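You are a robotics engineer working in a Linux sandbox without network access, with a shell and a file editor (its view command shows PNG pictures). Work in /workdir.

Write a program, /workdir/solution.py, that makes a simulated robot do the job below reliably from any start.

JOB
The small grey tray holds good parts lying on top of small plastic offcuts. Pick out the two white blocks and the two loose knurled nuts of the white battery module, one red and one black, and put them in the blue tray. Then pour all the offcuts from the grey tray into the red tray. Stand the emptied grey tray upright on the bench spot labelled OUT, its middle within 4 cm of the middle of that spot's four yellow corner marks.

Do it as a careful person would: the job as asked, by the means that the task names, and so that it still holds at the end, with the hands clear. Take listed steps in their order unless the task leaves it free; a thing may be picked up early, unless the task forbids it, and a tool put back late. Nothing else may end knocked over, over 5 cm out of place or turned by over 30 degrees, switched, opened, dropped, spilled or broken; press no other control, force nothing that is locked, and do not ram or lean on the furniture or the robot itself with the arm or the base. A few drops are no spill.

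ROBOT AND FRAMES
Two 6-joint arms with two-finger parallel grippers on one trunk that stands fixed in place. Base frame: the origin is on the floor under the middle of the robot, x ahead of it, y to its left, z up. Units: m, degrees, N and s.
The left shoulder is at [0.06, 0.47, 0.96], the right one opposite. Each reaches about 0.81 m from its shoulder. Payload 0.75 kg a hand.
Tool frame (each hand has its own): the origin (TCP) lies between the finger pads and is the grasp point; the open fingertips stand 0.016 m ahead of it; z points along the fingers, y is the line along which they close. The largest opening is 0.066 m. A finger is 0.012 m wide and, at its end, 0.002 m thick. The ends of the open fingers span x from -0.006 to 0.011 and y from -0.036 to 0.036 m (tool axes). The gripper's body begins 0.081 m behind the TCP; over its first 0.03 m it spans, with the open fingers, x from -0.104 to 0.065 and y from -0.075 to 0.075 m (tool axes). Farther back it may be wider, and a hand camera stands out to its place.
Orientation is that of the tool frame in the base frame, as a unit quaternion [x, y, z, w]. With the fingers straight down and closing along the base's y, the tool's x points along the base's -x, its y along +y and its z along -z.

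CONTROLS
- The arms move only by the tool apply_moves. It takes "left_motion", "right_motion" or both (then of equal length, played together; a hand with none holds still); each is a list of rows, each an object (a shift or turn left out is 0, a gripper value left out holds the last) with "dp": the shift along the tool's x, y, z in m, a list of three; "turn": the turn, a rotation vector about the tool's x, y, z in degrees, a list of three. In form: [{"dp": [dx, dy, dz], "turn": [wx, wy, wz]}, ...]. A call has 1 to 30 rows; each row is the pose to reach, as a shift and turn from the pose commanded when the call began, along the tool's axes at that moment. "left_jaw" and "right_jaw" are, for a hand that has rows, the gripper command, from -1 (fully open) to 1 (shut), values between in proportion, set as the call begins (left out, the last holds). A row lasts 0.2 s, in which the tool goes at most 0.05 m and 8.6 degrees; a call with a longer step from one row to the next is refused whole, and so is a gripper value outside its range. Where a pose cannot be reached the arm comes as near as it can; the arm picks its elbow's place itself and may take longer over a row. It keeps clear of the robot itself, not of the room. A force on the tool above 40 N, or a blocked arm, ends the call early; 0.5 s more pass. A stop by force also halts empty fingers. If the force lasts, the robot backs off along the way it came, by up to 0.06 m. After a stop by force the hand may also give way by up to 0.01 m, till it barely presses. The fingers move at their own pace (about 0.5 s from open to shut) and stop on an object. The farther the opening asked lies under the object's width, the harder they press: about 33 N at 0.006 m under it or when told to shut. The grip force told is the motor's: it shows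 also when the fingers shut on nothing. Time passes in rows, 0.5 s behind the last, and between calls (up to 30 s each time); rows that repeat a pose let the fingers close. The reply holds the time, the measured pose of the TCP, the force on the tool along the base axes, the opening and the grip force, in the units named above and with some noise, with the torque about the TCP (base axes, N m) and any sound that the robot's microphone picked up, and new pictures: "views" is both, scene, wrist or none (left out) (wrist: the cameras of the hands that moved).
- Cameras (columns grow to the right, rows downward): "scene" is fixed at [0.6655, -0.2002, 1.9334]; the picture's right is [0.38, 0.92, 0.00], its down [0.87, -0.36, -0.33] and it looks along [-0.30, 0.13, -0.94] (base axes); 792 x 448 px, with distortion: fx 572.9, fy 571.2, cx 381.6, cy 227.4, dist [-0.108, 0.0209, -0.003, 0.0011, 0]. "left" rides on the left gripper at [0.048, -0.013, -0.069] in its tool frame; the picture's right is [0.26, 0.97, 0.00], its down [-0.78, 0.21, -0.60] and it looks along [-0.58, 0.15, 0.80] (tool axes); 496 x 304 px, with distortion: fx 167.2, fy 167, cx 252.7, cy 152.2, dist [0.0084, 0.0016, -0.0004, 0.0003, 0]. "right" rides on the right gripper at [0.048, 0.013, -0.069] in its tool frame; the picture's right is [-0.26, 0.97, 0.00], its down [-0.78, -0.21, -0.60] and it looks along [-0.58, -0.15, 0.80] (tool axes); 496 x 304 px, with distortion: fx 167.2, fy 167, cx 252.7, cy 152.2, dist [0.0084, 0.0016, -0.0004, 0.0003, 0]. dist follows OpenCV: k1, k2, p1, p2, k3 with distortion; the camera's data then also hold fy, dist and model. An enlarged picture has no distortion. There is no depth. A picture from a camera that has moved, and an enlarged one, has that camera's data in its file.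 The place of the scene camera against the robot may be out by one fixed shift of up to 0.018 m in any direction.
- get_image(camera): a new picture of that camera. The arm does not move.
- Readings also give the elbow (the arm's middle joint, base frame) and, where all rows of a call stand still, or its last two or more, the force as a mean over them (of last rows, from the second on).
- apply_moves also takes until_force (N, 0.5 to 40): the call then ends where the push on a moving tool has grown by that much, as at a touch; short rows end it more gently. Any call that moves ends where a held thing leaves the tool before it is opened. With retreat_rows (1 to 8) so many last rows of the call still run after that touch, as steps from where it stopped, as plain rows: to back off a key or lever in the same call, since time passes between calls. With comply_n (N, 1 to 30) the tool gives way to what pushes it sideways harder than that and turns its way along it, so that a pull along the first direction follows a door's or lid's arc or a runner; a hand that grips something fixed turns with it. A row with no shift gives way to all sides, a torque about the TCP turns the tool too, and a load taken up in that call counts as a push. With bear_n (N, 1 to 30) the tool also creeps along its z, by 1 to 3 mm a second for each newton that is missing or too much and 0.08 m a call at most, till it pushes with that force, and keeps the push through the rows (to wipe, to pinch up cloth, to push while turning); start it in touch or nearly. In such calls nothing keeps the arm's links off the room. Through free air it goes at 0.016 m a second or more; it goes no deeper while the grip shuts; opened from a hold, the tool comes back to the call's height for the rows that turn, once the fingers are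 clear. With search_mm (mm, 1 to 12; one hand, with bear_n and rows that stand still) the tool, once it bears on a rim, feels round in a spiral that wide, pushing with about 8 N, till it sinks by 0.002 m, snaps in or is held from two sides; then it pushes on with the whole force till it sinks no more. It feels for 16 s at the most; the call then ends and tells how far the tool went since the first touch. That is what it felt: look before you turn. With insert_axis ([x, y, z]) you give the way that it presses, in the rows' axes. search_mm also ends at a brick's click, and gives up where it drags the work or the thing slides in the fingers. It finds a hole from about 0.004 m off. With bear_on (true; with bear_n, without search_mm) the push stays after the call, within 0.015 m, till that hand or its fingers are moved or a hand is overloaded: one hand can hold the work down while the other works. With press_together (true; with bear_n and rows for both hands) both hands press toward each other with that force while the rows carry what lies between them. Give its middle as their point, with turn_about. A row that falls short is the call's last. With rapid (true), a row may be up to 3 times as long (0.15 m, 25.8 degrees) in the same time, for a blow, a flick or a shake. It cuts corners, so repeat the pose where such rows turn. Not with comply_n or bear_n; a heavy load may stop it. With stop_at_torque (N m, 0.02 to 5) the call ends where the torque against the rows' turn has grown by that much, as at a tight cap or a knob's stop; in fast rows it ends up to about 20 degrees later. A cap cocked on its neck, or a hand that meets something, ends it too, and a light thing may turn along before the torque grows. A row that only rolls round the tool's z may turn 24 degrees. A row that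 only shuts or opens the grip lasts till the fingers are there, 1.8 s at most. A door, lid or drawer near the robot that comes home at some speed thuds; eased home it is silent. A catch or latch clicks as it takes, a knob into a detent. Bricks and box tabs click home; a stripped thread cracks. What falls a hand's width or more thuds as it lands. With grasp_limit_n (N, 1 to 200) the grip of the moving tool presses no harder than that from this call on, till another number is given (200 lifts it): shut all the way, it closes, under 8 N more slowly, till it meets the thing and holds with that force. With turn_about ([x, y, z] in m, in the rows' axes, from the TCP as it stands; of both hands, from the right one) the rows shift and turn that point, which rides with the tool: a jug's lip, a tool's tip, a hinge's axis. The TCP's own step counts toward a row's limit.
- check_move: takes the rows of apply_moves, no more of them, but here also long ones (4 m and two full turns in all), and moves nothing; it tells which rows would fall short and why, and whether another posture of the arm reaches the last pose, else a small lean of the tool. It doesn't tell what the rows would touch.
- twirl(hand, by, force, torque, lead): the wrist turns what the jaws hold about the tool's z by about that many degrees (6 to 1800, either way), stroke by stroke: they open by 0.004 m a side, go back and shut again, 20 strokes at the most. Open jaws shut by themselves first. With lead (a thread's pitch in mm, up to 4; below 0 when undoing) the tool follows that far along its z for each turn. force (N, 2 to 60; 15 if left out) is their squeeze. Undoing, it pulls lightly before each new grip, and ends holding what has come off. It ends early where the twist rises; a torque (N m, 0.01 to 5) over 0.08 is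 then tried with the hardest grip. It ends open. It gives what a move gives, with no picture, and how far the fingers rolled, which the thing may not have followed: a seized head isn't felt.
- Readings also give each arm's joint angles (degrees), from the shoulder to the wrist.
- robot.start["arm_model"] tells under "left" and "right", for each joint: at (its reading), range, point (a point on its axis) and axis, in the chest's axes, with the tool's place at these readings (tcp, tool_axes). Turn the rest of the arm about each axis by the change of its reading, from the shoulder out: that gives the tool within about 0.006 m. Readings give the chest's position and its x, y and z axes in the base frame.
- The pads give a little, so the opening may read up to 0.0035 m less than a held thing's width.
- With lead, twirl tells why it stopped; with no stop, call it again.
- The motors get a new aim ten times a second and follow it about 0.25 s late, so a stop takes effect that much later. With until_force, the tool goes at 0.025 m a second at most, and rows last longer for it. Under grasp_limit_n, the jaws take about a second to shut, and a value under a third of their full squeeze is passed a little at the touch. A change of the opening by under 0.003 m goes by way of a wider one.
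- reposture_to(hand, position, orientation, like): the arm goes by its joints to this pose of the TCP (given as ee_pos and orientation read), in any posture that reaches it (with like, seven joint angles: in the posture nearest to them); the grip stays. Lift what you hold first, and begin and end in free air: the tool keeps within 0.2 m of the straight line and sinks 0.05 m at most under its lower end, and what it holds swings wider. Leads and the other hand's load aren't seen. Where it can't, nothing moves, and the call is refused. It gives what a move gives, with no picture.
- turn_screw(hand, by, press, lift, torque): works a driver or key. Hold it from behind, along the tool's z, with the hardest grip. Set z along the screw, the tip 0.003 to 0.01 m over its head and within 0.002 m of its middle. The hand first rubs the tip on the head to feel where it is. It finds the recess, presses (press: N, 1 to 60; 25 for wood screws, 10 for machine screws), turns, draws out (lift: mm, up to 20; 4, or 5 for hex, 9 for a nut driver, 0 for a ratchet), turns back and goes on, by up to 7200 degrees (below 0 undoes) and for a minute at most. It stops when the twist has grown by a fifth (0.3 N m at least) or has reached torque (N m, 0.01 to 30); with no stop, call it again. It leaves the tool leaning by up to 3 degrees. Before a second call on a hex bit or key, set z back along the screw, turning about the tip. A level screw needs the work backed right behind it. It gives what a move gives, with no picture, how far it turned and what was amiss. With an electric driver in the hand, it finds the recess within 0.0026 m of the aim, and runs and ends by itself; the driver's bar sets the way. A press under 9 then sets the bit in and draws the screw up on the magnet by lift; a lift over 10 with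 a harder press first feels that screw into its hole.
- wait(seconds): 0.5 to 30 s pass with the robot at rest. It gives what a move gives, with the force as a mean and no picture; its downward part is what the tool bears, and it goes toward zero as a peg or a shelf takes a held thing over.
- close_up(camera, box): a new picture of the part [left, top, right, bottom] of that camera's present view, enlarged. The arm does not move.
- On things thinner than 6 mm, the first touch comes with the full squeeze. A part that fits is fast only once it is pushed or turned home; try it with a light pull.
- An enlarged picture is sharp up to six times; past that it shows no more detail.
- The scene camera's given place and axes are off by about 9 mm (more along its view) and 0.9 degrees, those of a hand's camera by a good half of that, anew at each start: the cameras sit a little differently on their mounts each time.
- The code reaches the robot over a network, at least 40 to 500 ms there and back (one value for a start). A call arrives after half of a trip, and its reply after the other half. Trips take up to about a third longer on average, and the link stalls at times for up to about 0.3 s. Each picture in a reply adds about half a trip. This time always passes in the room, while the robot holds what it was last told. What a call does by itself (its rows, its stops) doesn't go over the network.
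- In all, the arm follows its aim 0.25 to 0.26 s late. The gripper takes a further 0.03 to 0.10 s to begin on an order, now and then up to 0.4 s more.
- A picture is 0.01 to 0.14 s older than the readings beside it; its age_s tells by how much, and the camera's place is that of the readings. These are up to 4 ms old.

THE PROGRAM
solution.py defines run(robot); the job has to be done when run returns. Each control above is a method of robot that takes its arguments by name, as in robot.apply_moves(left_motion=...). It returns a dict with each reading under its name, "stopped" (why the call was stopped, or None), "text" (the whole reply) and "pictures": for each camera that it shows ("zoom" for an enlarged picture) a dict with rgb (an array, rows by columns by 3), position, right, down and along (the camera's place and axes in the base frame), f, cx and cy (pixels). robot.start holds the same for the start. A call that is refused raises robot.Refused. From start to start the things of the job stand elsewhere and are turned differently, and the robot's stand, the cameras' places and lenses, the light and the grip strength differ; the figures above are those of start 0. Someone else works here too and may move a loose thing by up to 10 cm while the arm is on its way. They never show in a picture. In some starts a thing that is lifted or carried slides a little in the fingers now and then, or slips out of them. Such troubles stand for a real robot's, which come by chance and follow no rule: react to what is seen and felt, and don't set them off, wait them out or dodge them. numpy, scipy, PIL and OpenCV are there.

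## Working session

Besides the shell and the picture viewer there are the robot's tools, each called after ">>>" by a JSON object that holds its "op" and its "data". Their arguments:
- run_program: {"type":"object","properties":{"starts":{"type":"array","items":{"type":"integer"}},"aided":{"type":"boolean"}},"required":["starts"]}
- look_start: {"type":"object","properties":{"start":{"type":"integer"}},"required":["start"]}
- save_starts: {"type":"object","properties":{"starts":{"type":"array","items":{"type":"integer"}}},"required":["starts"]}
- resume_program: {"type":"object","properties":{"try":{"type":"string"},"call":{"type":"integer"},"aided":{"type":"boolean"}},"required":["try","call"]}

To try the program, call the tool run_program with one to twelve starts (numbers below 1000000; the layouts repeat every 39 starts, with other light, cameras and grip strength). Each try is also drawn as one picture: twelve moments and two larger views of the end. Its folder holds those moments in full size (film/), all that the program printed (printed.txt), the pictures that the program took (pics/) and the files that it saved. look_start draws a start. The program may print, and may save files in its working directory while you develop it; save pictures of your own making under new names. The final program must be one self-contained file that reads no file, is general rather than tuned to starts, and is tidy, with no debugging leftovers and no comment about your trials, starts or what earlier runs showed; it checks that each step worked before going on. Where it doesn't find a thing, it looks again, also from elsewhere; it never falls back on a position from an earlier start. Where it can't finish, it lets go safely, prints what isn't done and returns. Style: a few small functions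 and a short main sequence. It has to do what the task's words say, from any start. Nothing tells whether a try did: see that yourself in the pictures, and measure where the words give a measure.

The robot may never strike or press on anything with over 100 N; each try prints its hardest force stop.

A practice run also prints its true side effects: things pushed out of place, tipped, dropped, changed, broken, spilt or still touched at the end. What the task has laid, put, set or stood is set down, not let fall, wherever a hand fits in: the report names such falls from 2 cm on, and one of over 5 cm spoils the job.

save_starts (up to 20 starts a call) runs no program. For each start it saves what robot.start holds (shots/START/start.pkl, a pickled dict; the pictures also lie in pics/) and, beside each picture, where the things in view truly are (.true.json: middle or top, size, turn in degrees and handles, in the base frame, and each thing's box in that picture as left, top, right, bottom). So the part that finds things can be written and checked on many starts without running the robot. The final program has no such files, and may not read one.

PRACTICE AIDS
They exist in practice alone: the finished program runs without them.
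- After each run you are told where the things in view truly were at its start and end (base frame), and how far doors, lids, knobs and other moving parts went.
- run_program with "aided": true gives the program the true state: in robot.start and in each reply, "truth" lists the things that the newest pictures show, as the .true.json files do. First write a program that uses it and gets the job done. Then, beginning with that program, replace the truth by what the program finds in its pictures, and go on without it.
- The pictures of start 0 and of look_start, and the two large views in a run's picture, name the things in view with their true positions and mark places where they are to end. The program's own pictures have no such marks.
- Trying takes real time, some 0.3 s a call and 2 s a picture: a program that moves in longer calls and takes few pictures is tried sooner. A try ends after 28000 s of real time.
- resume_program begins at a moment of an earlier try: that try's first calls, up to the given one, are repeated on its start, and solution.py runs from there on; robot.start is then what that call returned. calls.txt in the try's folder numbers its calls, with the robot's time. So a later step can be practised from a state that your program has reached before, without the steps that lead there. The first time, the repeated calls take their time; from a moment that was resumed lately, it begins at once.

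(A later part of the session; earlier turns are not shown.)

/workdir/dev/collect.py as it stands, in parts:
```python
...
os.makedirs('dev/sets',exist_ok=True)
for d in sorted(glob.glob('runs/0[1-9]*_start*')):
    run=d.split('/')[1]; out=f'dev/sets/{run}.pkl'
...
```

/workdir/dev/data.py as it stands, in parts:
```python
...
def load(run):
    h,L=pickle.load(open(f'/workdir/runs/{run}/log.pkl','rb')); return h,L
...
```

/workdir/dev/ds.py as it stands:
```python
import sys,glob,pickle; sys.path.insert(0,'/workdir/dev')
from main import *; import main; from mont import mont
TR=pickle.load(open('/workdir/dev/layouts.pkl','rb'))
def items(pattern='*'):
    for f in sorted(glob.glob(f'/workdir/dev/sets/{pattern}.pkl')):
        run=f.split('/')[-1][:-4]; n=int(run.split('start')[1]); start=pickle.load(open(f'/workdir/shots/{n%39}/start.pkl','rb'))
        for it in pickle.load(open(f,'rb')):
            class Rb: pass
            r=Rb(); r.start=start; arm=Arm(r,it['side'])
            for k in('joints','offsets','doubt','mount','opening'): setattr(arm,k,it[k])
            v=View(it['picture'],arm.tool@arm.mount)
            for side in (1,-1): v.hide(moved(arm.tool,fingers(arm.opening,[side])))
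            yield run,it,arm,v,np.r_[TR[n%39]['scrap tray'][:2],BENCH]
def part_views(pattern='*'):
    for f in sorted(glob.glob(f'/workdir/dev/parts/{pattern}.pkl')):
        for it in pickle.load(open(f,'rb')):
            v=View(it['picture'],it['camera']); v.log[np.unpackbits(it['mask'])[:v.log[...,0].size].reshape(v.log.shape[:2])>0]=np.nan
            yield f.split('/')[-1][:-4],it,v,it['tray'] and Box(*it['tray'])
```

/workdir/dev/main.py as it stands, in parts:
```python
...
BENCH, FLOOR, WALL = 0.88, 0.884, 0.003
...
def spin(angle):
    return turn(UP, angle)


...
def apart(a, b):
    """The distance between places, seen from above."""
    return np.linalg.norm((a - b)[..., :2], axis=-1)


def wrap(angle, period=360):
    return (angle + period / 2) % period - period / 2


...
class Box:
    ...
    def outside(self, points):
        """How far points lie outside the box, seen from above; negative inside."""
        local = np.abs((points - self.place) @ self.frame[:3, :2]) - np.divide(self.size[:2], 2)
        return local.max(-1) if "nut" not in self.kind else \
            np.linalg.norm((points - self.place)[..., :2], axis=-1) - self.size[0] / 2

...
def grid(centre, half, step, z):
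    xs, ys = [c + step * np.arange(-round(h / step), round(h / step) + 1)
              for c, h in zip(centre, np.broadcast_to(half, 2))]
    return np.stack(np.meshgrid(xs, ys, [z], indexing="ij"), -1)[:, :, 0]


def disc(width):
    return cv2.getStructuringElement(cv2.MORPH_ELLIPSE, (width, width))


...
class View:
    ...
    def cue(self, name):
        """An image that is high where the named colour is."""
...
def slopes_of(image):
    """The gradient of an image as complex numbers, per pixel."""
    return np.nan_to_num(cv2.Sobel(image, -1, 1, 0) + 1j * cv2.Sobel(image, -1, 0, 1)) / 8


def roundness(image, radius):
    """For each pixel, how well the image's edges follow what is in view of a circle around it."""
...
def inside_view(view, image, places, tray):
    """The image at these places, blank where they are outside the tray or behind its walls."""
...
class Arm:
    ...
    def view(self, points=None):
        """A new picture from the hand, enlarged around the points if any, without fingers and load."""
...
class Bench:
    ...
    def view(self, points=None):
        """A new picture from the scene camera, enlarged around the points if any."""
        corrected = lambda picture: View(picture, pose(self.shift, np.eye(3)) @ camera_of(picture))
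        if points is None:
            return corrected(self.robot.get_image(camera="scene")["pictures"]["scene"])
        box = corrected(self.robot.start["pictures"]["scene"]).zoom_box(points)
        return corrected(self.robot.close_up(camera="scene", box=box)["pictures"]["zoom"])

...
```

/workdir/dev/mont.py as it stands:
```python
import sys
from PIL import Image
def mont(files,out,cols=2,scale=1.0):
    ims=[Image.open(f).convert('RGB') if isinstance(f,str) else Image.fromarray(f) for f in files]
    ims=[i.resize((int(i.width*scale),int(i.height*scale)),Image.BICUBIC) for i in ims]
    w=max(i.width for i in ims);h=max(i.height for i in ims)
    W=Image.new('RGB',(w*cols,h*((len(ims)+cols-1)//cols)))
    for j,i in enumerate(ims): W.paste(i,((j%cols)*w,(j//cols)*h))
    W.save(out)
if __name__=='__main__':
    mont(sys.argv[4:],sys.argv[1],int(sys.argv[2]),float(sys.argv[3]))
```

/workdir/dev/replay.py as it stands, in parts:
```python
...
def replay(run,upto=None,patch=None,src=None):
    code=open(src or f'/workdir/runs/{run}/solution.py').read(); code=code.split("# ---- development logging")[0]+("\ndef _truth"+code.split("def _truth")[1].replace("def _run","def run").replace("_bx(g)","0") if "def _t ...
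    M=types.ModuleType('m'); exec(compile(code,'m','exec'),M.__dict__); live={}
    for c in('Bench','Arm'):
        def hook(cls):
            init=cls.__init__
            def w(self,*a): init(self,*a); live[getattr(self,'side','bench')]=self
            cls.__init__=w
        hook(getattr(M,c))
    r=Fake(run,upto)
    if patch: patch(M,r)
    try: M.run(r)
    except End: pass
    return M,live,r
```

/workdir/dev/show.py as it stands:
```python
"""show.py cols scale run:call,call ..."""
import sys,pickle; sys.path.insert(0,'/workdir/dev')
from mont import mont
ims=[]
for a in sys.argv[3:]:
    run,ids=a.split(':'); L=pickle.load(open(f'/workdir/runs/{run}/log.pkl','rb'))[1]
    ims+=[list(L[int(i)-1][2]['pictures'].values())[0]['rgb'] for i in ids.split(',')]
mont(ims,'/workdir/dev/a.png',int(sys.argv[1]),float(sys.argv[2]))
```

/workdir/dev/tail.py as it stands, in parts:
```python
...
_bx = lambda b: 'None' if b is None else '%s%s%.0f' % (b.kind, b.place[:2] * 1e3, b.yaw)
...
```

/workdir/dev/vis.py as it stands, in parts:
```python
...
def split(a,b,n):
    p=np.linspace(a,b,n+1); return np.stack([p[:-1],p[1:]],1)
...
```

View /workdir/runs/018_start55/film.png

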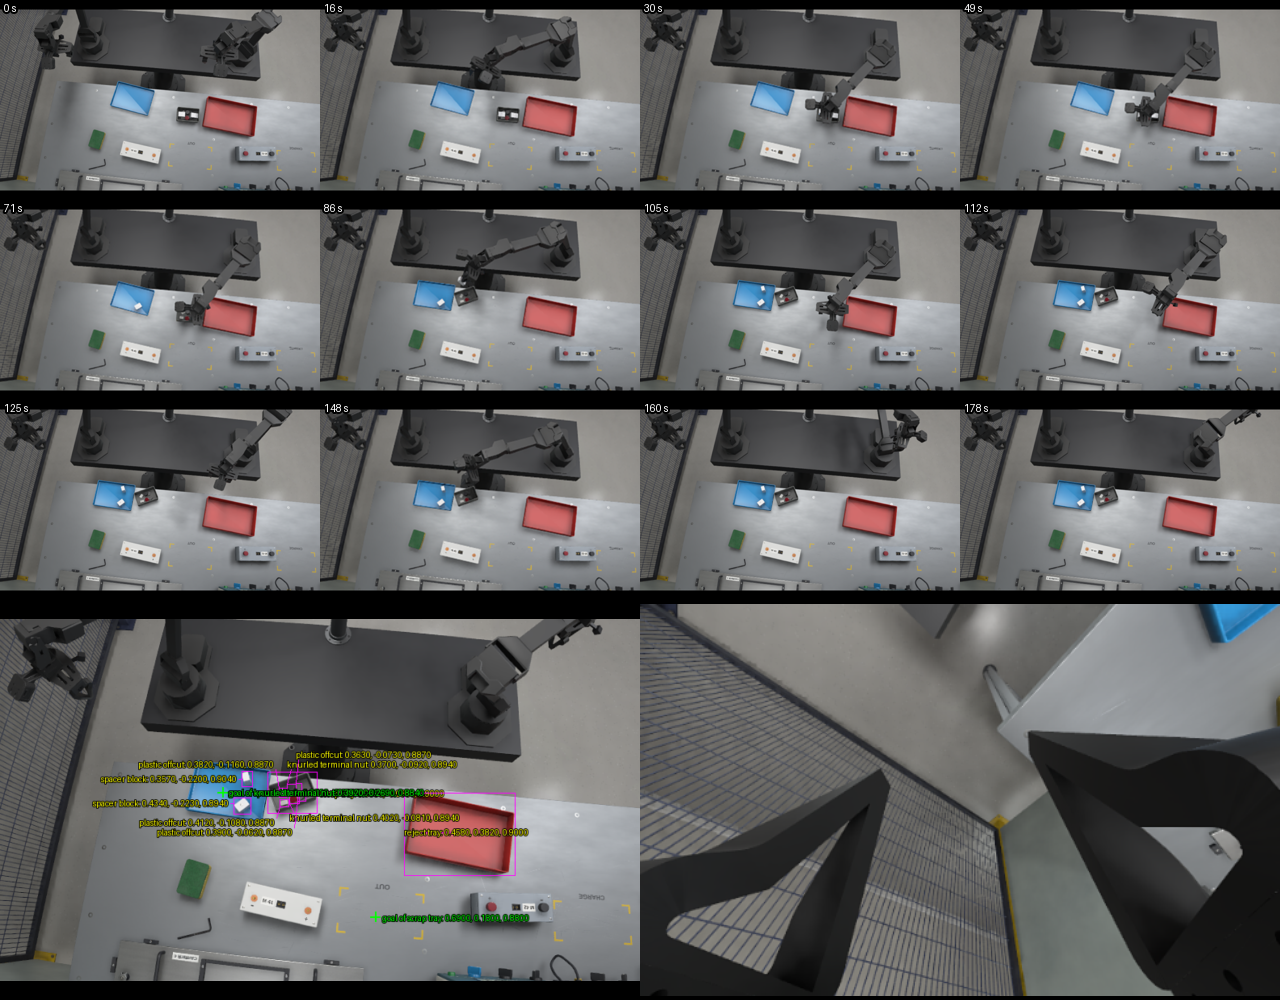

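```bash
cd /workdir; python - <<'E'
import pickle
S,L=pickle.load(open('/workdir/runs/018_start55/log.pkl','rb'))
for i in (57,58,59,60,61): 
    n,k,o=L[i-1]; print(i,n,len(k.get('left_motion',[])),o.get('left_width'),o.get('left_grip_force'),[ (t['name'],t.get('middle'),t.get('size')) for t in o.get('truth',[]) if 'spacer' in t['name'] or 'scrap' in t['name']], o['text'][-120:].replace('\n','|'))
E
python dev/show.py 3 0.9 018_start55:42,54,60,62,65,74
```

```text
57 apply_moves 2 0.0251 24.0 [('spacer block', None, [0.036, 0.026, 0.02]), ('spacer block', None, [0.04, 0.026, 0.018]), ('scrap tray', None, [0.12, 0.075, 0.04])] -220.0]|chest position: [-0.0002, 0.0001, 0.9601]|chest axes: [[1.0, 0.0, 0.0001], [0.0, 1.0, 0.0], [-0.0001, 0.0, 1.0]]
58 apply_moves 3 0.0255 23.6 [('spacer block', None, [0.036, 0.026, 0.02]), ('spacer block', None, [0.04, 0.026, 0.018]), ('scrap tray', None, [0.12, 0.075, 0.04])] 120.0, -220.0]|chest position: [-0.0001, 0.0001, 0.9601]|chest axes: [[1.0, 0.0, 0.0], [0.0, 1.0, 0.0], [0.0, 0.0, 1.0]]
59 apply_moves 14 0.0251 23.9 [('spacer block', None, [0.036, 0.026, 0.02]), ('spacer block', None, [0.04, 0.026, 0.018]), ('scrap tray', None, [0.12, 0.075, 0.04])] 170.0, -170.0]|chest position: [-0.0001, 0.0001, 0.9601]|chest axes: [[1.0, 0.0, 0.0], [0.0, 1.0, 0.0], [0.0, 0.0, 1.0]]
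60 close_up 0 None None [('spacer block', None, [0.036, 0.026, 0.02]), ('spacer block', None, [0.04, 0.026, 0.018]), ('scrap tray', None, [0.12, 0.075, 0.04])] 1.22 times; it has an f, cx and cy of its own
61 apply_moves 10 0.0251 24.1 [('spacer block', None, [0.036, 0.026, 0.02]), ('spacer block', None, [0.04, 0.026, 0.018]), ('scrap tray', None, [0.12, 0.075, 0.04])] 230.0, -110.0]|chest position: [-0.0001, 0.0001, 0.9601]|chest axes: [[1.0, 0.0, 0.0], [0.0, 1.0, 0.0], [0.0, 0.0, 1.0]]
```

View /workdir/dev/a.png

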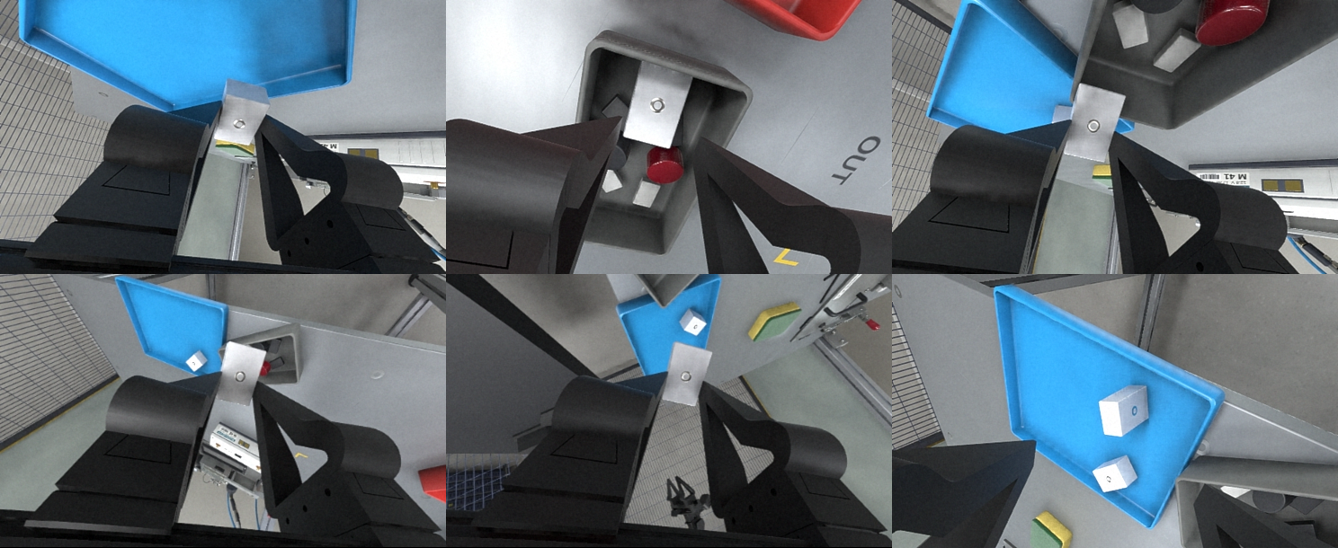

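```bash
cd /workdir; sed -n '/^#7[5-9]/,/^#12[0-9]/p' runs/018_start55/log.txt | cut -c1-90 | grep -v "play TROUBLE"; cat dev/t14.py 2>/dev/null | head -30; grep -h "scrap tray\|spacer" shots/3/pics/000_scene.true.json | head -5; python - <<'E'
import pickle,numpy as np
S,L=pickle.load(open('/workdir/runs/018_start55/log.pkl','rb'))
print(L[53][2]['truth'][0]); print(L[53][2]['truth'][1]); print(L[59][2]['truth'])
E
```

```text
#75 104s move [468.2 148.3 980. ] h-1 t0 err [-0.9 -4.   2.5] [-0.1 -0.4 -0.1] F[-20  16  
#77 104s has_moved True grey[485.7 148.4]14 
#78 106s move [ 481.8  149.2 1004.2] h-11 t0 err [-1.7  0.   0.1] [0.4 0.1 0. ] F[-23  16 
#80 106s has_moved True grey[433.7 176.4]34 
#82 112s move [ 439.2  185.3 1028.4] h-121 t0 err [1.6 3.4 1.6] [-0.3  0.3 -0.4] F[ 15 -12
#84 112s has_moved True grey[393.7 216.4]-16 
#85 114s move [ 398.5  232.7 1052.5] h-106 t0 err [-0.3  0.2  3.8] [-0.3 -0.3 -0.2] F[ 15 
#87 114s has_moved True grey[269.7 288.4]9 
#88 115s move [ 398.1  232.9 1061.3] h-106 t0 err [-1.5  1.9  1.9] [ 0.3  0.1 -0.3] F[-1  
#88 115s let_go  
#89 119s move [ 344.3 -119.3 1037.5] h-102 t40 err [ 1.3  0.7 -2.4] [ 0.   0.3 -0.2] F[-10
#90 119s fit_tray blue[ 382.8 -270.4]86 off [ 0.1 -0.4  0.5 -1.5  0.2  2.5] 
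#91 119s fit_tray blue[ 383.3 -271. ]86 off [ 0.1 -0.5  0.5 -1.5  0.   2.5] 
#91 119s find_parts block[ 424.4 -223.4]-45 block[ 350.9 -245.1]18 
#93 125s move [272.1 287.7 980. ] h-16 t0 err [-1.2 -3.3  4.1] [ 0.3 -0.6  0.1] F[ 11 -10 
#95 125s has_moved True grey[177.7 356.4]44 
#97 130s move [ 179.2  360.1 1004.2] h-111 t0 err [-2.4  2.   3.1] [-0.8 -0.5 -0.5] F[ 9 -
#99 130s has_moved True grey[181.7 340.4]94 
#101 136s move [ 171.2  339.7 1028.3] h4 t0 err [ 1.4 -0.3  0.6] [ 0.2  0.  -0. ] F[-5  7 
#102 136s fit_tray None off [ 0.1 -0.5  0.5 -1.5  0.   2.5] 
#104 142s move [ 233.2  387.6 1052.5] h-116 t0 err [-0.4  0.5 -0.1] [-0.2  0.4  0.1] F[-8 
#105 142s fit_tray None off [ 0.1 -0.5  0.5 -1.5  0.   2.5] 
#106 143s move [ 232.8  388.1 1057.4] h-116 t0 err [0.4 0.1 1.2] [-0.2  0.   0.3] F[-8  2 
#106 143s let_go  
#108 148s move [ 318.6 -119.3 1029.9] h-68 t40 err [ 0.4  2.7 -4. ] [ 0.3  0.6 -0. ] F[-9 
#109 148s fit_tray blue[ 383.  -271.7]86 off [ 0.1 -0.5  0.5 -1.5  0.1  2.5] 
#110 148s fit_tray blue[ 383.6 -271.5]86 off [ 0.  -0.5  0.4 -1.4  0.1  2.6] 
#110 148s find_parts block[ 424.4 -224.6]-47 block[ 360.1 -246.4]18 
#112 155s move [248.1 413.2 980. ] h19 t0 err [-2.4  2.3  2.5] [ 0.4 -1.   0.5] F[12 -5  2
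#114 155s has_moved True grey[153.7 500.4]164 
#115 158s move [ 152.6  496.5 1004.2] h74 t0 err [-0.2 -1.5  2.8] [ 1.4 -0.8  0.4] F[8 0 5
#116 158s fit_tray None off [ 0.  -0.5  0.4 -1.4  0.1  2.6] 
#117 160s move [  79.6  478.1 1028.3] h79 t0 err [-2.6 -2.3  1.5] [ 1.1 -0.9 -0.1] F[ 4  0
#119 160s has_moved True grey[-46.3 576.4]14 
#121 167s move [ -33.   587.  1052.5] h-141 t0 err [-1.3  0.1  2.1] [ 0.8  0.3 -0.4] F[ 6 
import sys,pickle,time; sys.path.insert(0,'/workdir/dev')
from main import *; import main; from mont import mont
np.set_printoptions(precision=3,suppress=True,linewidth=200)
TR=pickle.load(open('dev/layouts.pkl','rb')); ims=[]; S={}
class Rb: pass
for i in range(78):
    r=Rb(); r.start=pickle.load(open(f'shots/{i}/start.pkl','rb')); b=Bench(r); pic=r.start['pictures']['scene']; v=View(pic,camera_of(pic)); T=TR[i%39]
    t0=time.time(); ok=b.discover(v)
    if not ok: print(i,'missing',list(b.trays),b.spot); continue
    b.shift[:2]=sh=np.array(T['outfeed spot'][:2])-b.spot[:2]
    e=np.array([b.trays[k].place[:2]+sh-T[n][:2] for k,n in(('grey','scrap tray'),('blue','busbar tray'),('red','reject tray'))])
    if abs(e).max()>.013 or abs(sh).max()>.04: print(i,sh,e.ravel())
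    b.spot=b.spot+b.shift; b.trays={k:Box(k,t.place+b.shift,t.yaw) for k,t in b.trays.items()}
    v=View(pic,pose(b.shift,np.eye(3))@camera_of(pic)); b.map_clutter(v); S[i]=(b.trays,b.spot,b.clutter.astype('f2'))
    if i in(3,12,21,38,39,41,50,66,18,48,7,29):
        im=sample(pic['rgb'].astype('f4'),v.pixels(grid((.5,0),(.5,1.),.004,BENCH))); im=np.nan_to_num(im).astype('u1'); im[b.clutter==0]=(255,0,255); c=np.round((b.spot[:2]-(0,-1))/.004).astype(int); cv2.circle(im,(c[1],c[0]),3,(0,255,0),-1); ims.append(im[40:,max(0,c[1]-140):c[1]+140])
print(time.time()-t0); mont(ims,'dev/a.png',6,1); pickle.dump(S,open('dev/t14.pkl','wb'))
{"time_s": 0.0, "things": [{"name": "spacer block", "centre": [0.42, -0.134, 0.9], "size": [0.036, 0.026, 0.02], "yaw": 90.0, "tilt": 0, "foot_top_z": [0.89, 0.91], "box": [408, 237, 428, 257]}, {"name": "busbar tray", "top": [0.413, -0.44, 0.884], "size": [0.214, 0.144], "yaw": 91.0}, {"name": "spacer block", "centre": [0.42, -0.065, 0.898], "size": [0.04, 0.026, 0.018], "yaw": 89.0, "tilt": 13, "foot_top_z": [0.884, 0.911], "box": [428, 215, 449, 237]}, {"name": "knurled terminal nut", "centre": [0.436, -0.102, 0.894], "size": [0.023, 0.023, 0.014], "yaw": 89.0, "tilt": 18, "foot_top_z": [0.883, 0.905], "box": [427, 237, 438, 248]}, {"name": "knurled terminal nut", "centre": [0.404, -0.101, 0.894], "size": [0.023, 0.023, 0.014], "yaw": 92.0, "tilt": 16, "foot_top_z": [0.883, 0.905], "box": [417, 227, 428, 238]}, {"name": "scrap tray", "centre": [0.42, -0.1, 0.9], "size": [0.12, 0.075, 0.04], "yaw": 90.0, "tilt": 0, "foot_top_z": [0.88, 0.92], "box": [398, 205, 459, 267]}, {"name": "reject tray", "centre": [0.421, 0.259, 0.9], "size": [0.28, 0.17, 0.04], "yaw": -88.0, "tilt": 0, "foot_top_z": [0.88, 0.92], "box": [464, 75, 590, 198]}, {"name":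 "plastic offcut", "centre": [0.435, -0.125, 0.887], "size": [0.022, 0.014, 0.006], "yaw": 90.0, "tilt": 0, "foot_top_z": [0.884, 0.89], "box": [420, 245, 430, 255]}, {"name": "plastic offcut", "centre": [0.435, -0.08, 0.887], "size": [0.022, 0.014, 0.006], "yaw": 110.0, "tilt": 0, "foot_top_z": [0.884, 0.89], "box": [435, 232, 443, 242]}, {"name": "plastic offcut", "centre": [0.405, -0.125, 0.887], "size": [0.022, 0.014, 0.006], "yaw": 130.0, "tilt": 0, "foot_top_z": [0.884, 0.89], "box": [412, 236, 418, 243]}, {"name": "plastic offcut", "centre": [0.405, -0.08, 0.887], "size": [0.022, 0.014, 0.006], "yaw": 150.0, "tilt": 0, "foot_top_z": [0.884, 0.89], "box": [424, 222, 430, 233]}, {"name": "outfeed spot", "top": [0.64, -0.07, 0.88], "size": [0.22, 0.12], "yaw": 90.0}, {"name": "busbar tray", "centre": [0.413, -0.44, 0.89], "size": [0.22, 0.15, 0.02], "yaw": 91.0, "tilt": 0, "foot_top_z": [0.88, 0.9], "box": [254, 284, 377, 408]}, {"name": "knurled terminal nut", "centre": [0.596, 0.34, 0.946], "size": [0.023, 0.023, 0.014], "yaw": -87.0, "tilt": 0, "foot_top_z": [0.939, 0.953], "box": [606, 145, 618, 156]}, {"name": "battery module", "centre": [0.6, 0.27, 0.913], "size": [0.2, 0.074, 0.066], "yaw": -87.0, "tilt": 0, "foot_top_z": [0.88, 0.946], "box": [550, 134, 630, 221]}]}
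{'name': 'spacer block', 'centre': [0.446, -0.126, 0.894], 'size': [0.036, 0.026, 0.02], 'yaw': 128.0, 'tilt': 0, 'foot_top_z': [0.884, 0.904]}
{'name': 'busbar tray', 'top': [0.4, -0.163, 0.884], 'size': [0.214, 0.144], 'yaw': 80.0}
[{'name': 'spacer block', 'centre': [0.434, -0.222, 0.894], 'size': [0.036, 0.026, 0.02], 'yaw': 135.0, 'tilt': 0, 'foot_top_z': [0.884, 0.904]}, {'name': 'busbar tray', 'top': [0.392, -0.268, 0.884], 'size': [0.214, 0.144], 'yaw': 87.0}, {'name': 'spacer block', 'centre': [0.4, -0.145, 0.932], 'size': [0.04, 0.026, 0.018], 'yaw': 120.0, 'tilt': 56, 'foot_top_z': [0.91, 0.954]}, {'name': 'knurled terminal nut', 'centre': [0.41, -0.079, 0.894], 'size': [0.023, 0.023, 0.014], 'yaw': 116.0, 'tilt': 17, 'foot_top_z': [0.883, 0.905]}, {'name': 'knurled terminal nut', 'centre': [0.377, -0.092, 0.894], 'size': [0.023, 0.023, 0.014], 'yaw': 120.0, 'tilt': 16, 'foot_top_z': [0.883, 0.905]}, {'name': 'scrap tray', 'centre': [0.393, -0.087, 0.9], 'size': [0.12, 0.075, 0.04], 'yaw': 119.0, 'tilt': 0, 'foot_top_z': [0.88, 0.92]}, {'name': 'reject tray', 'centre': [0.458, 0.382, 0.9], 'size': [0.28, 0.17, 0.04], 'yaw': -97.0, 'tilt': 0, 'foot_top_z': [0.88, 0.92]}, {'name': 'plastic offcut', 'centre': [0.421, -0.106, 0.887], 'size': [0.022, 0.014, 0.006], 'yaw': 115.0, 'tilt': 0, 'foot_top_z': [0.884, 0.89]}, {'name': 'plastic offcut', 'centre': [0.396, -0.061, 0.887], 'size': [0.022, 0.014, 0.006], 'yaw': 138.0, 'tilt': 0, 'foot_top_z': [0.884, 0.89]}, {'name': 'plastic offcut', 'centre': [0.391, -0.115, 0.887], 'size': [0.022, 0.014, 0.006], 'yaw': 160.0, 'tilt': 0, 'foot_top_z': [0.884, 0.89]}, {'name': 'plastic offcut', 'centre': [0.37, -0.073, 0.887], 'size': [0.022, 0.014, 0.006], 'yaw': 179.0, 'tilt': 0, 'foot_top_z': [0.884, 0.89]}, {'name': 'outfeed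 spot', 'top': [0.69, 0.18, 0.88], 'size': [0.22, 0.12], 'yaw': 90.0}, {'name': 'busbar tray', 'centre': [0.392, -0.268, 0.89], 'size': [0.22, 0.15, 0.02], 'yaw': 87.0, 'tilt': 0, 'foot_top_z': [0.88, 0.9]}, {'name': 'battery module', 'centre': [0.693, -0.082, 0.913], 'size': [0.2, 0.074, 0.066], 'yaw': 83.0, 'tilt': 0, 'foot_top_z': [0.88, 0.946]}, {'name': 'sponge', 'centre': [0.65, -0.325, 0.896], 'corners': [[0.601, -0.347, 0.883], [0.689, -0.362, 0.883], [0.699, -0.303, 0.897], [0.611, -0.288, 0.909]], 'top_z': 0.912}, {'name': 'hex key', 'centre': [0.78, -0.31, 0.882], 'size': [0.095, 0.036, 0.005], 'yaw': 110.0, 'tilt': 0, 'foot_top_z': [0.88, 0.885], 'handles': [[0.797, -0.314, 0.882]]}]
```

```bash
cd /workdir; cat > dev/collect2.py <<'E'
"""Gather the views that parts were searched in."""
import sys,glob,os,pickle; sys.path.insert(0,'/workdir/dev')
from replay import *
os.makedirs('dev/parts',exist_ok=True)
for d in sorted(glob.glob('runs/0[1-9]*_start*')):
    run=d.split('/')[1]; out=f'dev/parts/{run}.pkl'
    if os.path.exists(out) or not os.path.exists(d+'/log.pkl'): continue
    items={}; taken=[]
    def patch(M,r):
        fp=M.find_parts; tk=M.take
        def w(view,kind,centre,half,tray=None):
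            items.setdefault(r.i,dict(i=r.i,picture=view.picture,camera=view.camera,mask=np.packbits(np.isnan(view.log[...,0])),tray=tray and (tray.kind,tray.place,tray.yaw),taken=list(taken),kinds=[],truth=r.log[r.i-1][2].get('truth'),centre=centre))['kinds'].append(kind)
            return fp(view,kind,centre,half,tray)
        def t(bench,arm,part,*a):
            o=tk(bench,arm,part,*a); taken.append(part.kind); return o
        def stop(*a): raise End
        M.find_parts=w; M.take=t; M.plan_pinch=stop; M.print=lambda *a:None
    replay(run,None,patch); pickle.dump(list(items.values()),open(out,'wb')); print(run,len(items),end='; ')
E
python - <<'E'
s=open('/workdir/dev/replay.py').read()
i=s.index('; code=code.split'); j=s.index('\n',i)
s=s[:i]+'''; extra=code.split("print('calls', len(_LOG), 'clock', r.clock)")[-1] if "_LOG" in code else ""; code=code.split("# ---- development logging")[0]+extra.replace("def _run","def run").replace("_bx(g)","0")'''+s[j:]
open('/workdir/dev/replay.py','w').write(s)
E
python dev/collect2.py; cat > dev/t41.py <<'E'
from ds import *
np.set_printoptions(precision=2,suppress=True,linewidth=200)
ims=[]
for pat in sys.argv[1:]:
  n=0
  for run,it,v,tray in part_views(pat):
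    if not(tray and tray.kind=='grey' and len(it['taken'])>=3): continue
    nuts=[t for t in it['truth'] if 'nut' in t['name'] and t['centre'][2]<.92 and tray.outside(np.array(t['centre']))<.01]
    if len(nuts)!=1 or not 40<nuts[0]['tilt']<140 or n>=4: continue
    n+=1; print(run,it['i'],nuts[0]['tilt'],nuts[0]['centre'],len(it['kinds']))
    pl=grid(tray.place,.07,.0007,FLOOR+.015); d,o=[inside_view(v,v.cue(x),pl,tray) for x in('dark','olive')]
    g=lambda a,k,b:np.dstack([np.nan_to_num((a[35:-35]-np.nanmedian(a))*k+b).clip(0,255).astype('u1')]*3)
    ims+=[v.picture['rgb'],cv2.resize(np.vstack([g(-d,150,150),g(o,1200,150)]),None,fx=1.16,fy=1.16)]
mont(ims,'/workdir/dev/a.png',4,.75)
E
python dev/t41.py 018_start59 018_start60
```

```text
018_start55 12; 018_start56 22; 018_start57 19; 018_start58 27; 018_start59 76; 018_start60 77; 018_start59 139 90 [0.375, 0.136, 0.895] 3
018_start59 153 90 [0.375, 0.136, 0.895] 3
018_start59 167 90 [0.375, 0.136, 0.895] 3
018_start59 180 90 [0.375, 0.136, 0.895] 3
018_start60 128 89 [0.484, 0.113, 0.895] 3
018_start60 141 89 [0.484, 0.113, 0.895] 3
018_start60 155 89 [0.484, 0.113, 0.895] 3
018_start60 170 89 [0.484, 0.113, 0.895] 3
```

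View /workdir/dev/a.png

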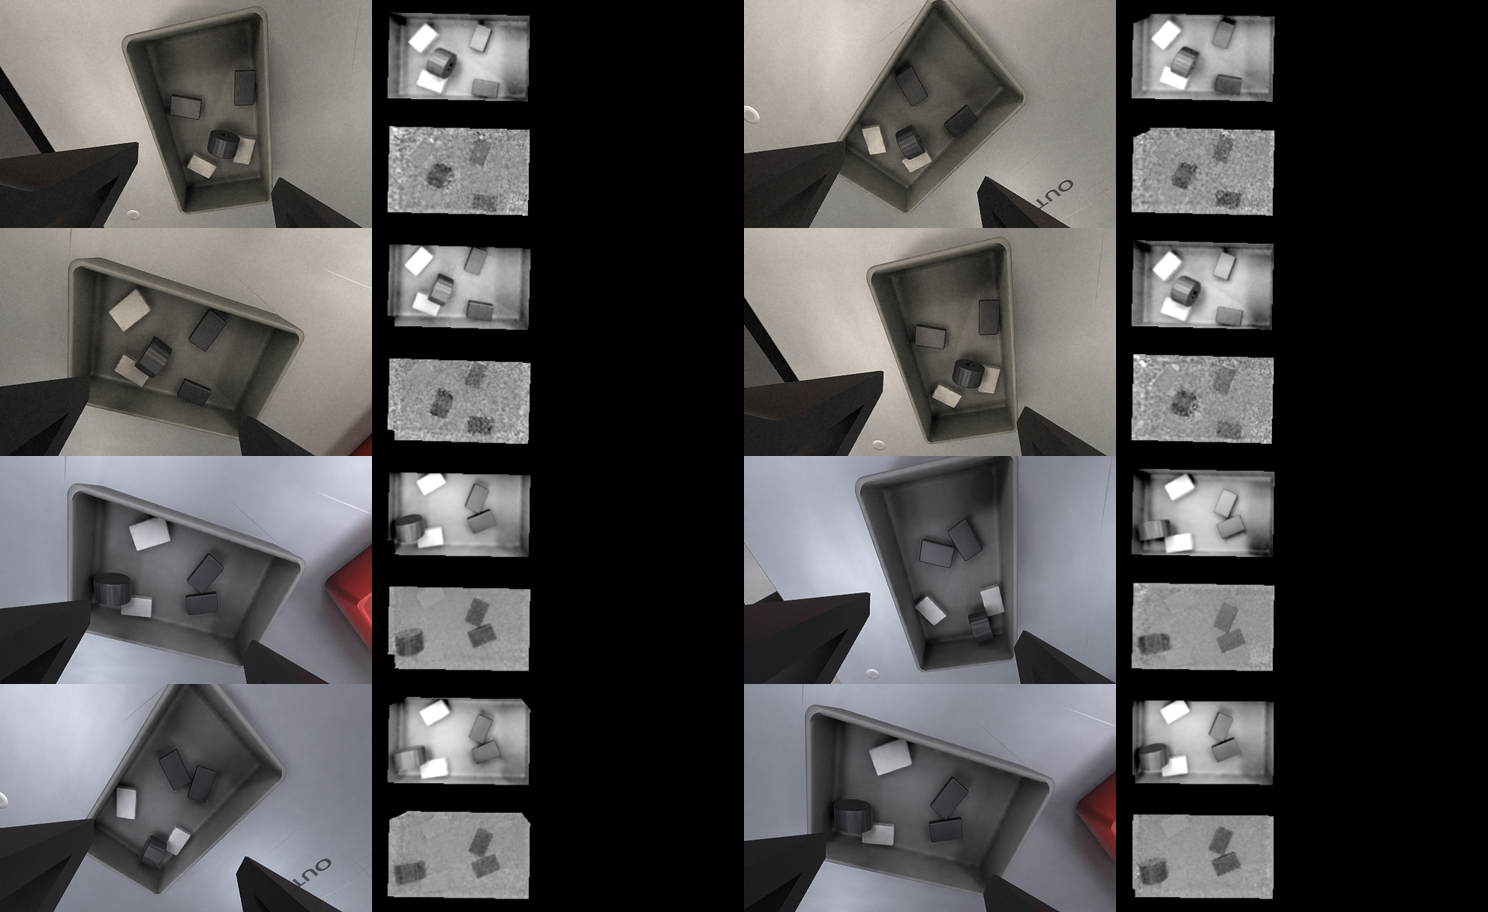

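```bash
cd /workdir; cat > dev/t42.py <<'E'
from ds import *
np.set_printoptions(precision=2,suppress=True,linewidth=200)
D=[]
for run,it,v,tray in part_views():
    if not(tray and tray.kind=='grey') or len(it['taken'])<3: continue
    pl=grid(tray.place,.07,.0007,FLOOR+.015); d,o=[inside_view(v,v.cue(x),pl,tray) for x in('dark','olive')]
    side=None; pos=None
    if it.get('truth'):
        T=[t for t in it['truth'] if t['name']=='scrap tray'][0]; nuts=[t for t in it['truth'] if 'nut' in t['name'] and t['centre'][2]<.92 and tray.outside(np.array(t['centre']))<.012]
        if len(nuts)>1: continue
        if nuts: side=40<nuts[0]['tilt']<140; pos=tray.place+spin(wrap(tray.yaw-T['yaw'],180))@(np.array(nuts[0]['centre'])-T['centre'])
    D.append(dict(run=run,i=it['i'],d=d,o=o,side=side,dist=None if pos is None else apart(pl,pos),first=len(it['kinds'])>1))
pickle.dump(D,open('dev/nutviews.pkl','wb')); print(len(D),sum(bool(e['side']) for e in D))
E
python dev/t42.py; cat > dev/t43.py <<'E'
from ds import *
np.set_printoptions(precision=2,suppress=True,linewidth=220)
D=pickle.load(open('/workdir/dev/nutviews.pkl','rb'))
def score(e,k=15,sg=1.2,fd=15):
    dark,olive=e['d'],e['o'].copy(); olive[dark<np.nanpercentile(dark,65)-.65]=np.nan
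    tint=np.where(np.isnan(dark),1,np.nan_to_num((np.nanmedian(olive)-olive)/.04,nan=-1)); bl=cv2.GaussianBlur(tint,(0,0),2)
    rnd=roundness(dark,16)+.67*cv2.erode(bl,disc(25)).clip(None,1)
    sl=abs(slopes_of(cv2.GaussianBlur(dark,(0,0),sg)))
    tex=cv2.medianBlur((sl*2000).clip(0,255).astype('u1'),k)/40
    body=cv2.GaussianBlur((bl*np.isfinite(dark)).clip(0,.8),(0,0),7)/.8
    return rnd,np.minimum(tex,1.5)*body**2*cv2.erode(bl,disc(fd)).clip(0,.5)*2
if __name__=='__main__':
 for kw in(dict(),dict(k=11),dict(k=19),dict(sg=2),dict(fd=19),dict(sg=.7)):
    P=[];N=[];E=[];R=[];N2=[]
    for e in D:
        rnd,s=score(e,**kw)
        if e['side']:
            near=e['dist']<.012; P.append(s[near].max()); N2.append(s[~near].max()); E.append(e['dist'].ravel()[(s*near).argmax()]*1e3); R.append(rnd.max())
        else:
            pk=np.unravel_index(rnd.argmax(),s.shape); yy,xx=np.indices(s.shape); far=(np.hypot(yy-pk[0],xx-pk[1])>24)|(rnd.max()<1); N.append((s[far].max(),e['run'],e['i']))
    N.sort(); print(kw,'pos',np.percentile(P,[0,10,25,50,90]),'other',np.percentile(N2,[50,90,100]),'err',np.percentile(E,[50,90,100]),'neg',np.percentile([n[0] for n in N],[50,90,97,100]),N[-1][1:])
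 print(np.array(R))
E
python dev/t43.py
```

```text
123 23
{} pos [1.1  1.11 1.15 1.21 1.3 ] other [0.88 1.22 1.24] err [1.52 3.94 3.96] neg [0.66 0.98 1.13 1.21] ('012_start7', 64)
{'k': 11} pos [1.1  1.11 1.14 1.19 1.28] other [0.82 1.22 1.24] err [1.84 4.54 5.24] neg [0.66 0.98 1.16 1.2 ] ('011_start3', 57)
{'k': 19} pos [1.1  1.11 1.15 1.23 1.31] other [0.88 1.09 1.22] err [1.07 1.51 2.12] neg [0.74 1.03 1.2  1.23] ('018_start56', 105)
{'sg': 2} pos [1.1  1.11 1.15 1.21 1.31] other [0.97 1.22 1.25] err [1.82 3.26 3.83] neg [0.61 1.   1.18 1.25] ('011_start3', 57)
{'fd': 19} pos [1.1  1.11 1.15 1.21 1.3 ] other [0.62 0.91 1.12] err [1.52 3.94 3.96] neg [0.56 0.79 0.97 1.16] ('016_start53', 141)
{'sg': 0.7} pos [1.1  1.11 1.15 1.2  1.31] other [0.85 1.22 1.23] err [1.52 4.48 4.65] neg [0.7  0.97 1.11 1.19] ('012_start7', 64)
[0.69 0.69 0.67 0.82 0.67 0.67 0.77 0.67 0.69 0.78 0.67 0.9  0.67 0.67 0.87 0.67 0.7  0.84 0.67 0.68 0.91 0.67 0.69]
```

```bash
cd /workdir; cat > dev/t43.py <<'E'
from ds import *
from scipy import ndimage as ni
np.set_printoptions(precision=2,suppress=True,linewidth=220)
D=pickle.load(open('/workdir/dev/nutviews.pkl','rb'))
def score(e,k=19,sg=1.2,fd=19,cl=4,pw=2,mode='med'):
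    dark,olive=e['d'],e['o'].copy(); olive[dark<np.nanpercentile(dark,65)-.65]=np.nan
    tint=np.where(np.isnan(dark),1,np.nan_to_num((np.nanmedian(olive)-olive)/.04,nan=-1)); bl=cv2.GaussianBlur(tint,(0,0),2)
    rnd=roundness(dark,16)+.67*cv2.erode(bl,disc(25)).clip(None,1)
    sl=abs(slopes_of(cv2.GaussianBlur(dark,(0,0),sg) if sg else dark))
    if mode=='med': tex=cv2.medianBlur((sl*2000).clip(0,255).astype('u1'),k)/40
    elif mode=='mean': tex=cv2.blur((sl/.02).clip(0,cl),(k,k))
    elif mode=='min': tex=cv2.erode(cv2.blur(sl,(5,5)),disc(k))/.02
    else: tex=1
    body=cv2.GaussianBlur((bl*np.isfinite(dark)).clip(0,.8),(0,0),7)/.8
    return rnd,np.minimum(tex,cl)*body**pw*cv2.erode(bl,disc(fd)).clip(0,.5)*2
if __name__=='__main__':
 for kw in(dict(),dict(cl=2.5),dict(k=11,cl=2.5),dict(mode='mean',cl=1.5,k=13),dict(mode='mean',cl=1.5,k=13,sg=0),dict(mode='min',k=11),dict(mode='min',k=11,sg=0),dict(mode='min',k=15,sg=0),dict(mode=0,pw=1),dict(fd=21,cl=2),dict(fd=21,cl=1.5,mode='mean',k=13,sg=0,pw=3)):
    P=[];N=[];E=[];R=[];N2=[]
    for e in D:
        rnd,s=score(e,**kw)
        if e['side']:
            near=e['dist']<.012; P.append(s[near].max()); N2.append(s[~near].max()); E.append(e['dist'].ravel()[(s*near).argmax()]*1e3); R.append(rnd.max())
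        else:
            pk=np.unravel_index(rnd.argmax(),s.shape); yy,xx=np.indices(s.shape); far=(np.hypot(yy-pk[0],xx-pk[1])>24)|(rnd.max()<1); N.append((s[far].max(),e['run'],e['i']))
    N.sort(); print(list(kw.values()),'pos',np.percentile(P,[0,10,25,50,90]),'other',np.percentile(N2,[50,90,100]),'err',np.percentile(E,[50,90,100]),'neg',np.percentile([n[0] for n in N],[50,90,97,100]),N[-1][1:])
E
python dev/t43.py
```

```text
[] pos [1.75 1.81 1.92 1.99 2.44] other [0.75 0.9  0.97] err [4.72 5.78 6.72] neg [0.63 0.94 1.23 1.5 ] ('016_start53', 141)
[2.5] pos [1.73 1.75 1.79 1.87 2.13] other [0.75 0.9  0.97] err [3.95 4.72 4.97] neg [0.63 0.94 1.23 1.5 ] ('016_start53', 141)
[11, 2.5] pos [1.57 1.68 1.72 1.81 2.05] other [0.72 1.43 1.64] err [4.64 5.39 5.6 ] neg [0.6  0.88 0.95 1.52] ('016_start53', 141)
['mean', 1.5, 13] pos [0.9  0.9  0.94 0.98 1.09] other [0.58 0.85 0.92] err [3.92 7.5  7.53] neg [0.59 0.76 0.87 1.  ] ('016_start53', 141)
['mean', 1.5, 13, 0] pos [0.89 0.93 0.98 1.05 1.1 ] other [0.67 0.89 0.98] err [1.96 4.81 6.69] neg [0.68 0.79 0.91 1.  ] ('016_start53', 141)
['min', 11] pos [0.59 0.68 0.78 0.95 1.11] other [0.37 0.7  0.79] err [4.61 7.02 7.68] neg [0.36 0.54 0.64 0.83] ('016_start53', 141)
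['min', 11, 0] pos [0.84 0.98 1.4  1.58 1.98] other [0.47 0.7  0.7 ] err [5.26 8.36 8.57] neg [0.44 0.58 0.73 0.9 ] ('013_start45', 72)
['min', 15, 0] pos [0.73 0.89 1.15 1.28 1.73] other [0.39 0.53 0.61] err [4.01 8.53 8.57] neg [0.4  0.52 0.61 0.84] ('013_start45', 72)
[0, 1] pos [0.86 0.86 0.88 0.91 0.93] other [0.86 0.92 0.92] err [1.12 1.51 2.12] neg [0.88 0.91 0.92 0.92] ('016_start49', 80)
[21, 2] pos [1.21 1.38 1.53 1.61 1.74] other [0.66 0.86 0.97] err [1.74 3.17 5.58] neg [0.58 0.87 1.12 1.34] ('016_start53', 141)
[21, 1.5, 'mean', 13, 0, 3] pos [0.66 0.78 0.82 0.93 1.  ] other [0.45 0.75 0.84] err [2.05 5.17 6.  ] neg [0.52 0.67 0.78 0.85] ('016_start53', 141)
```

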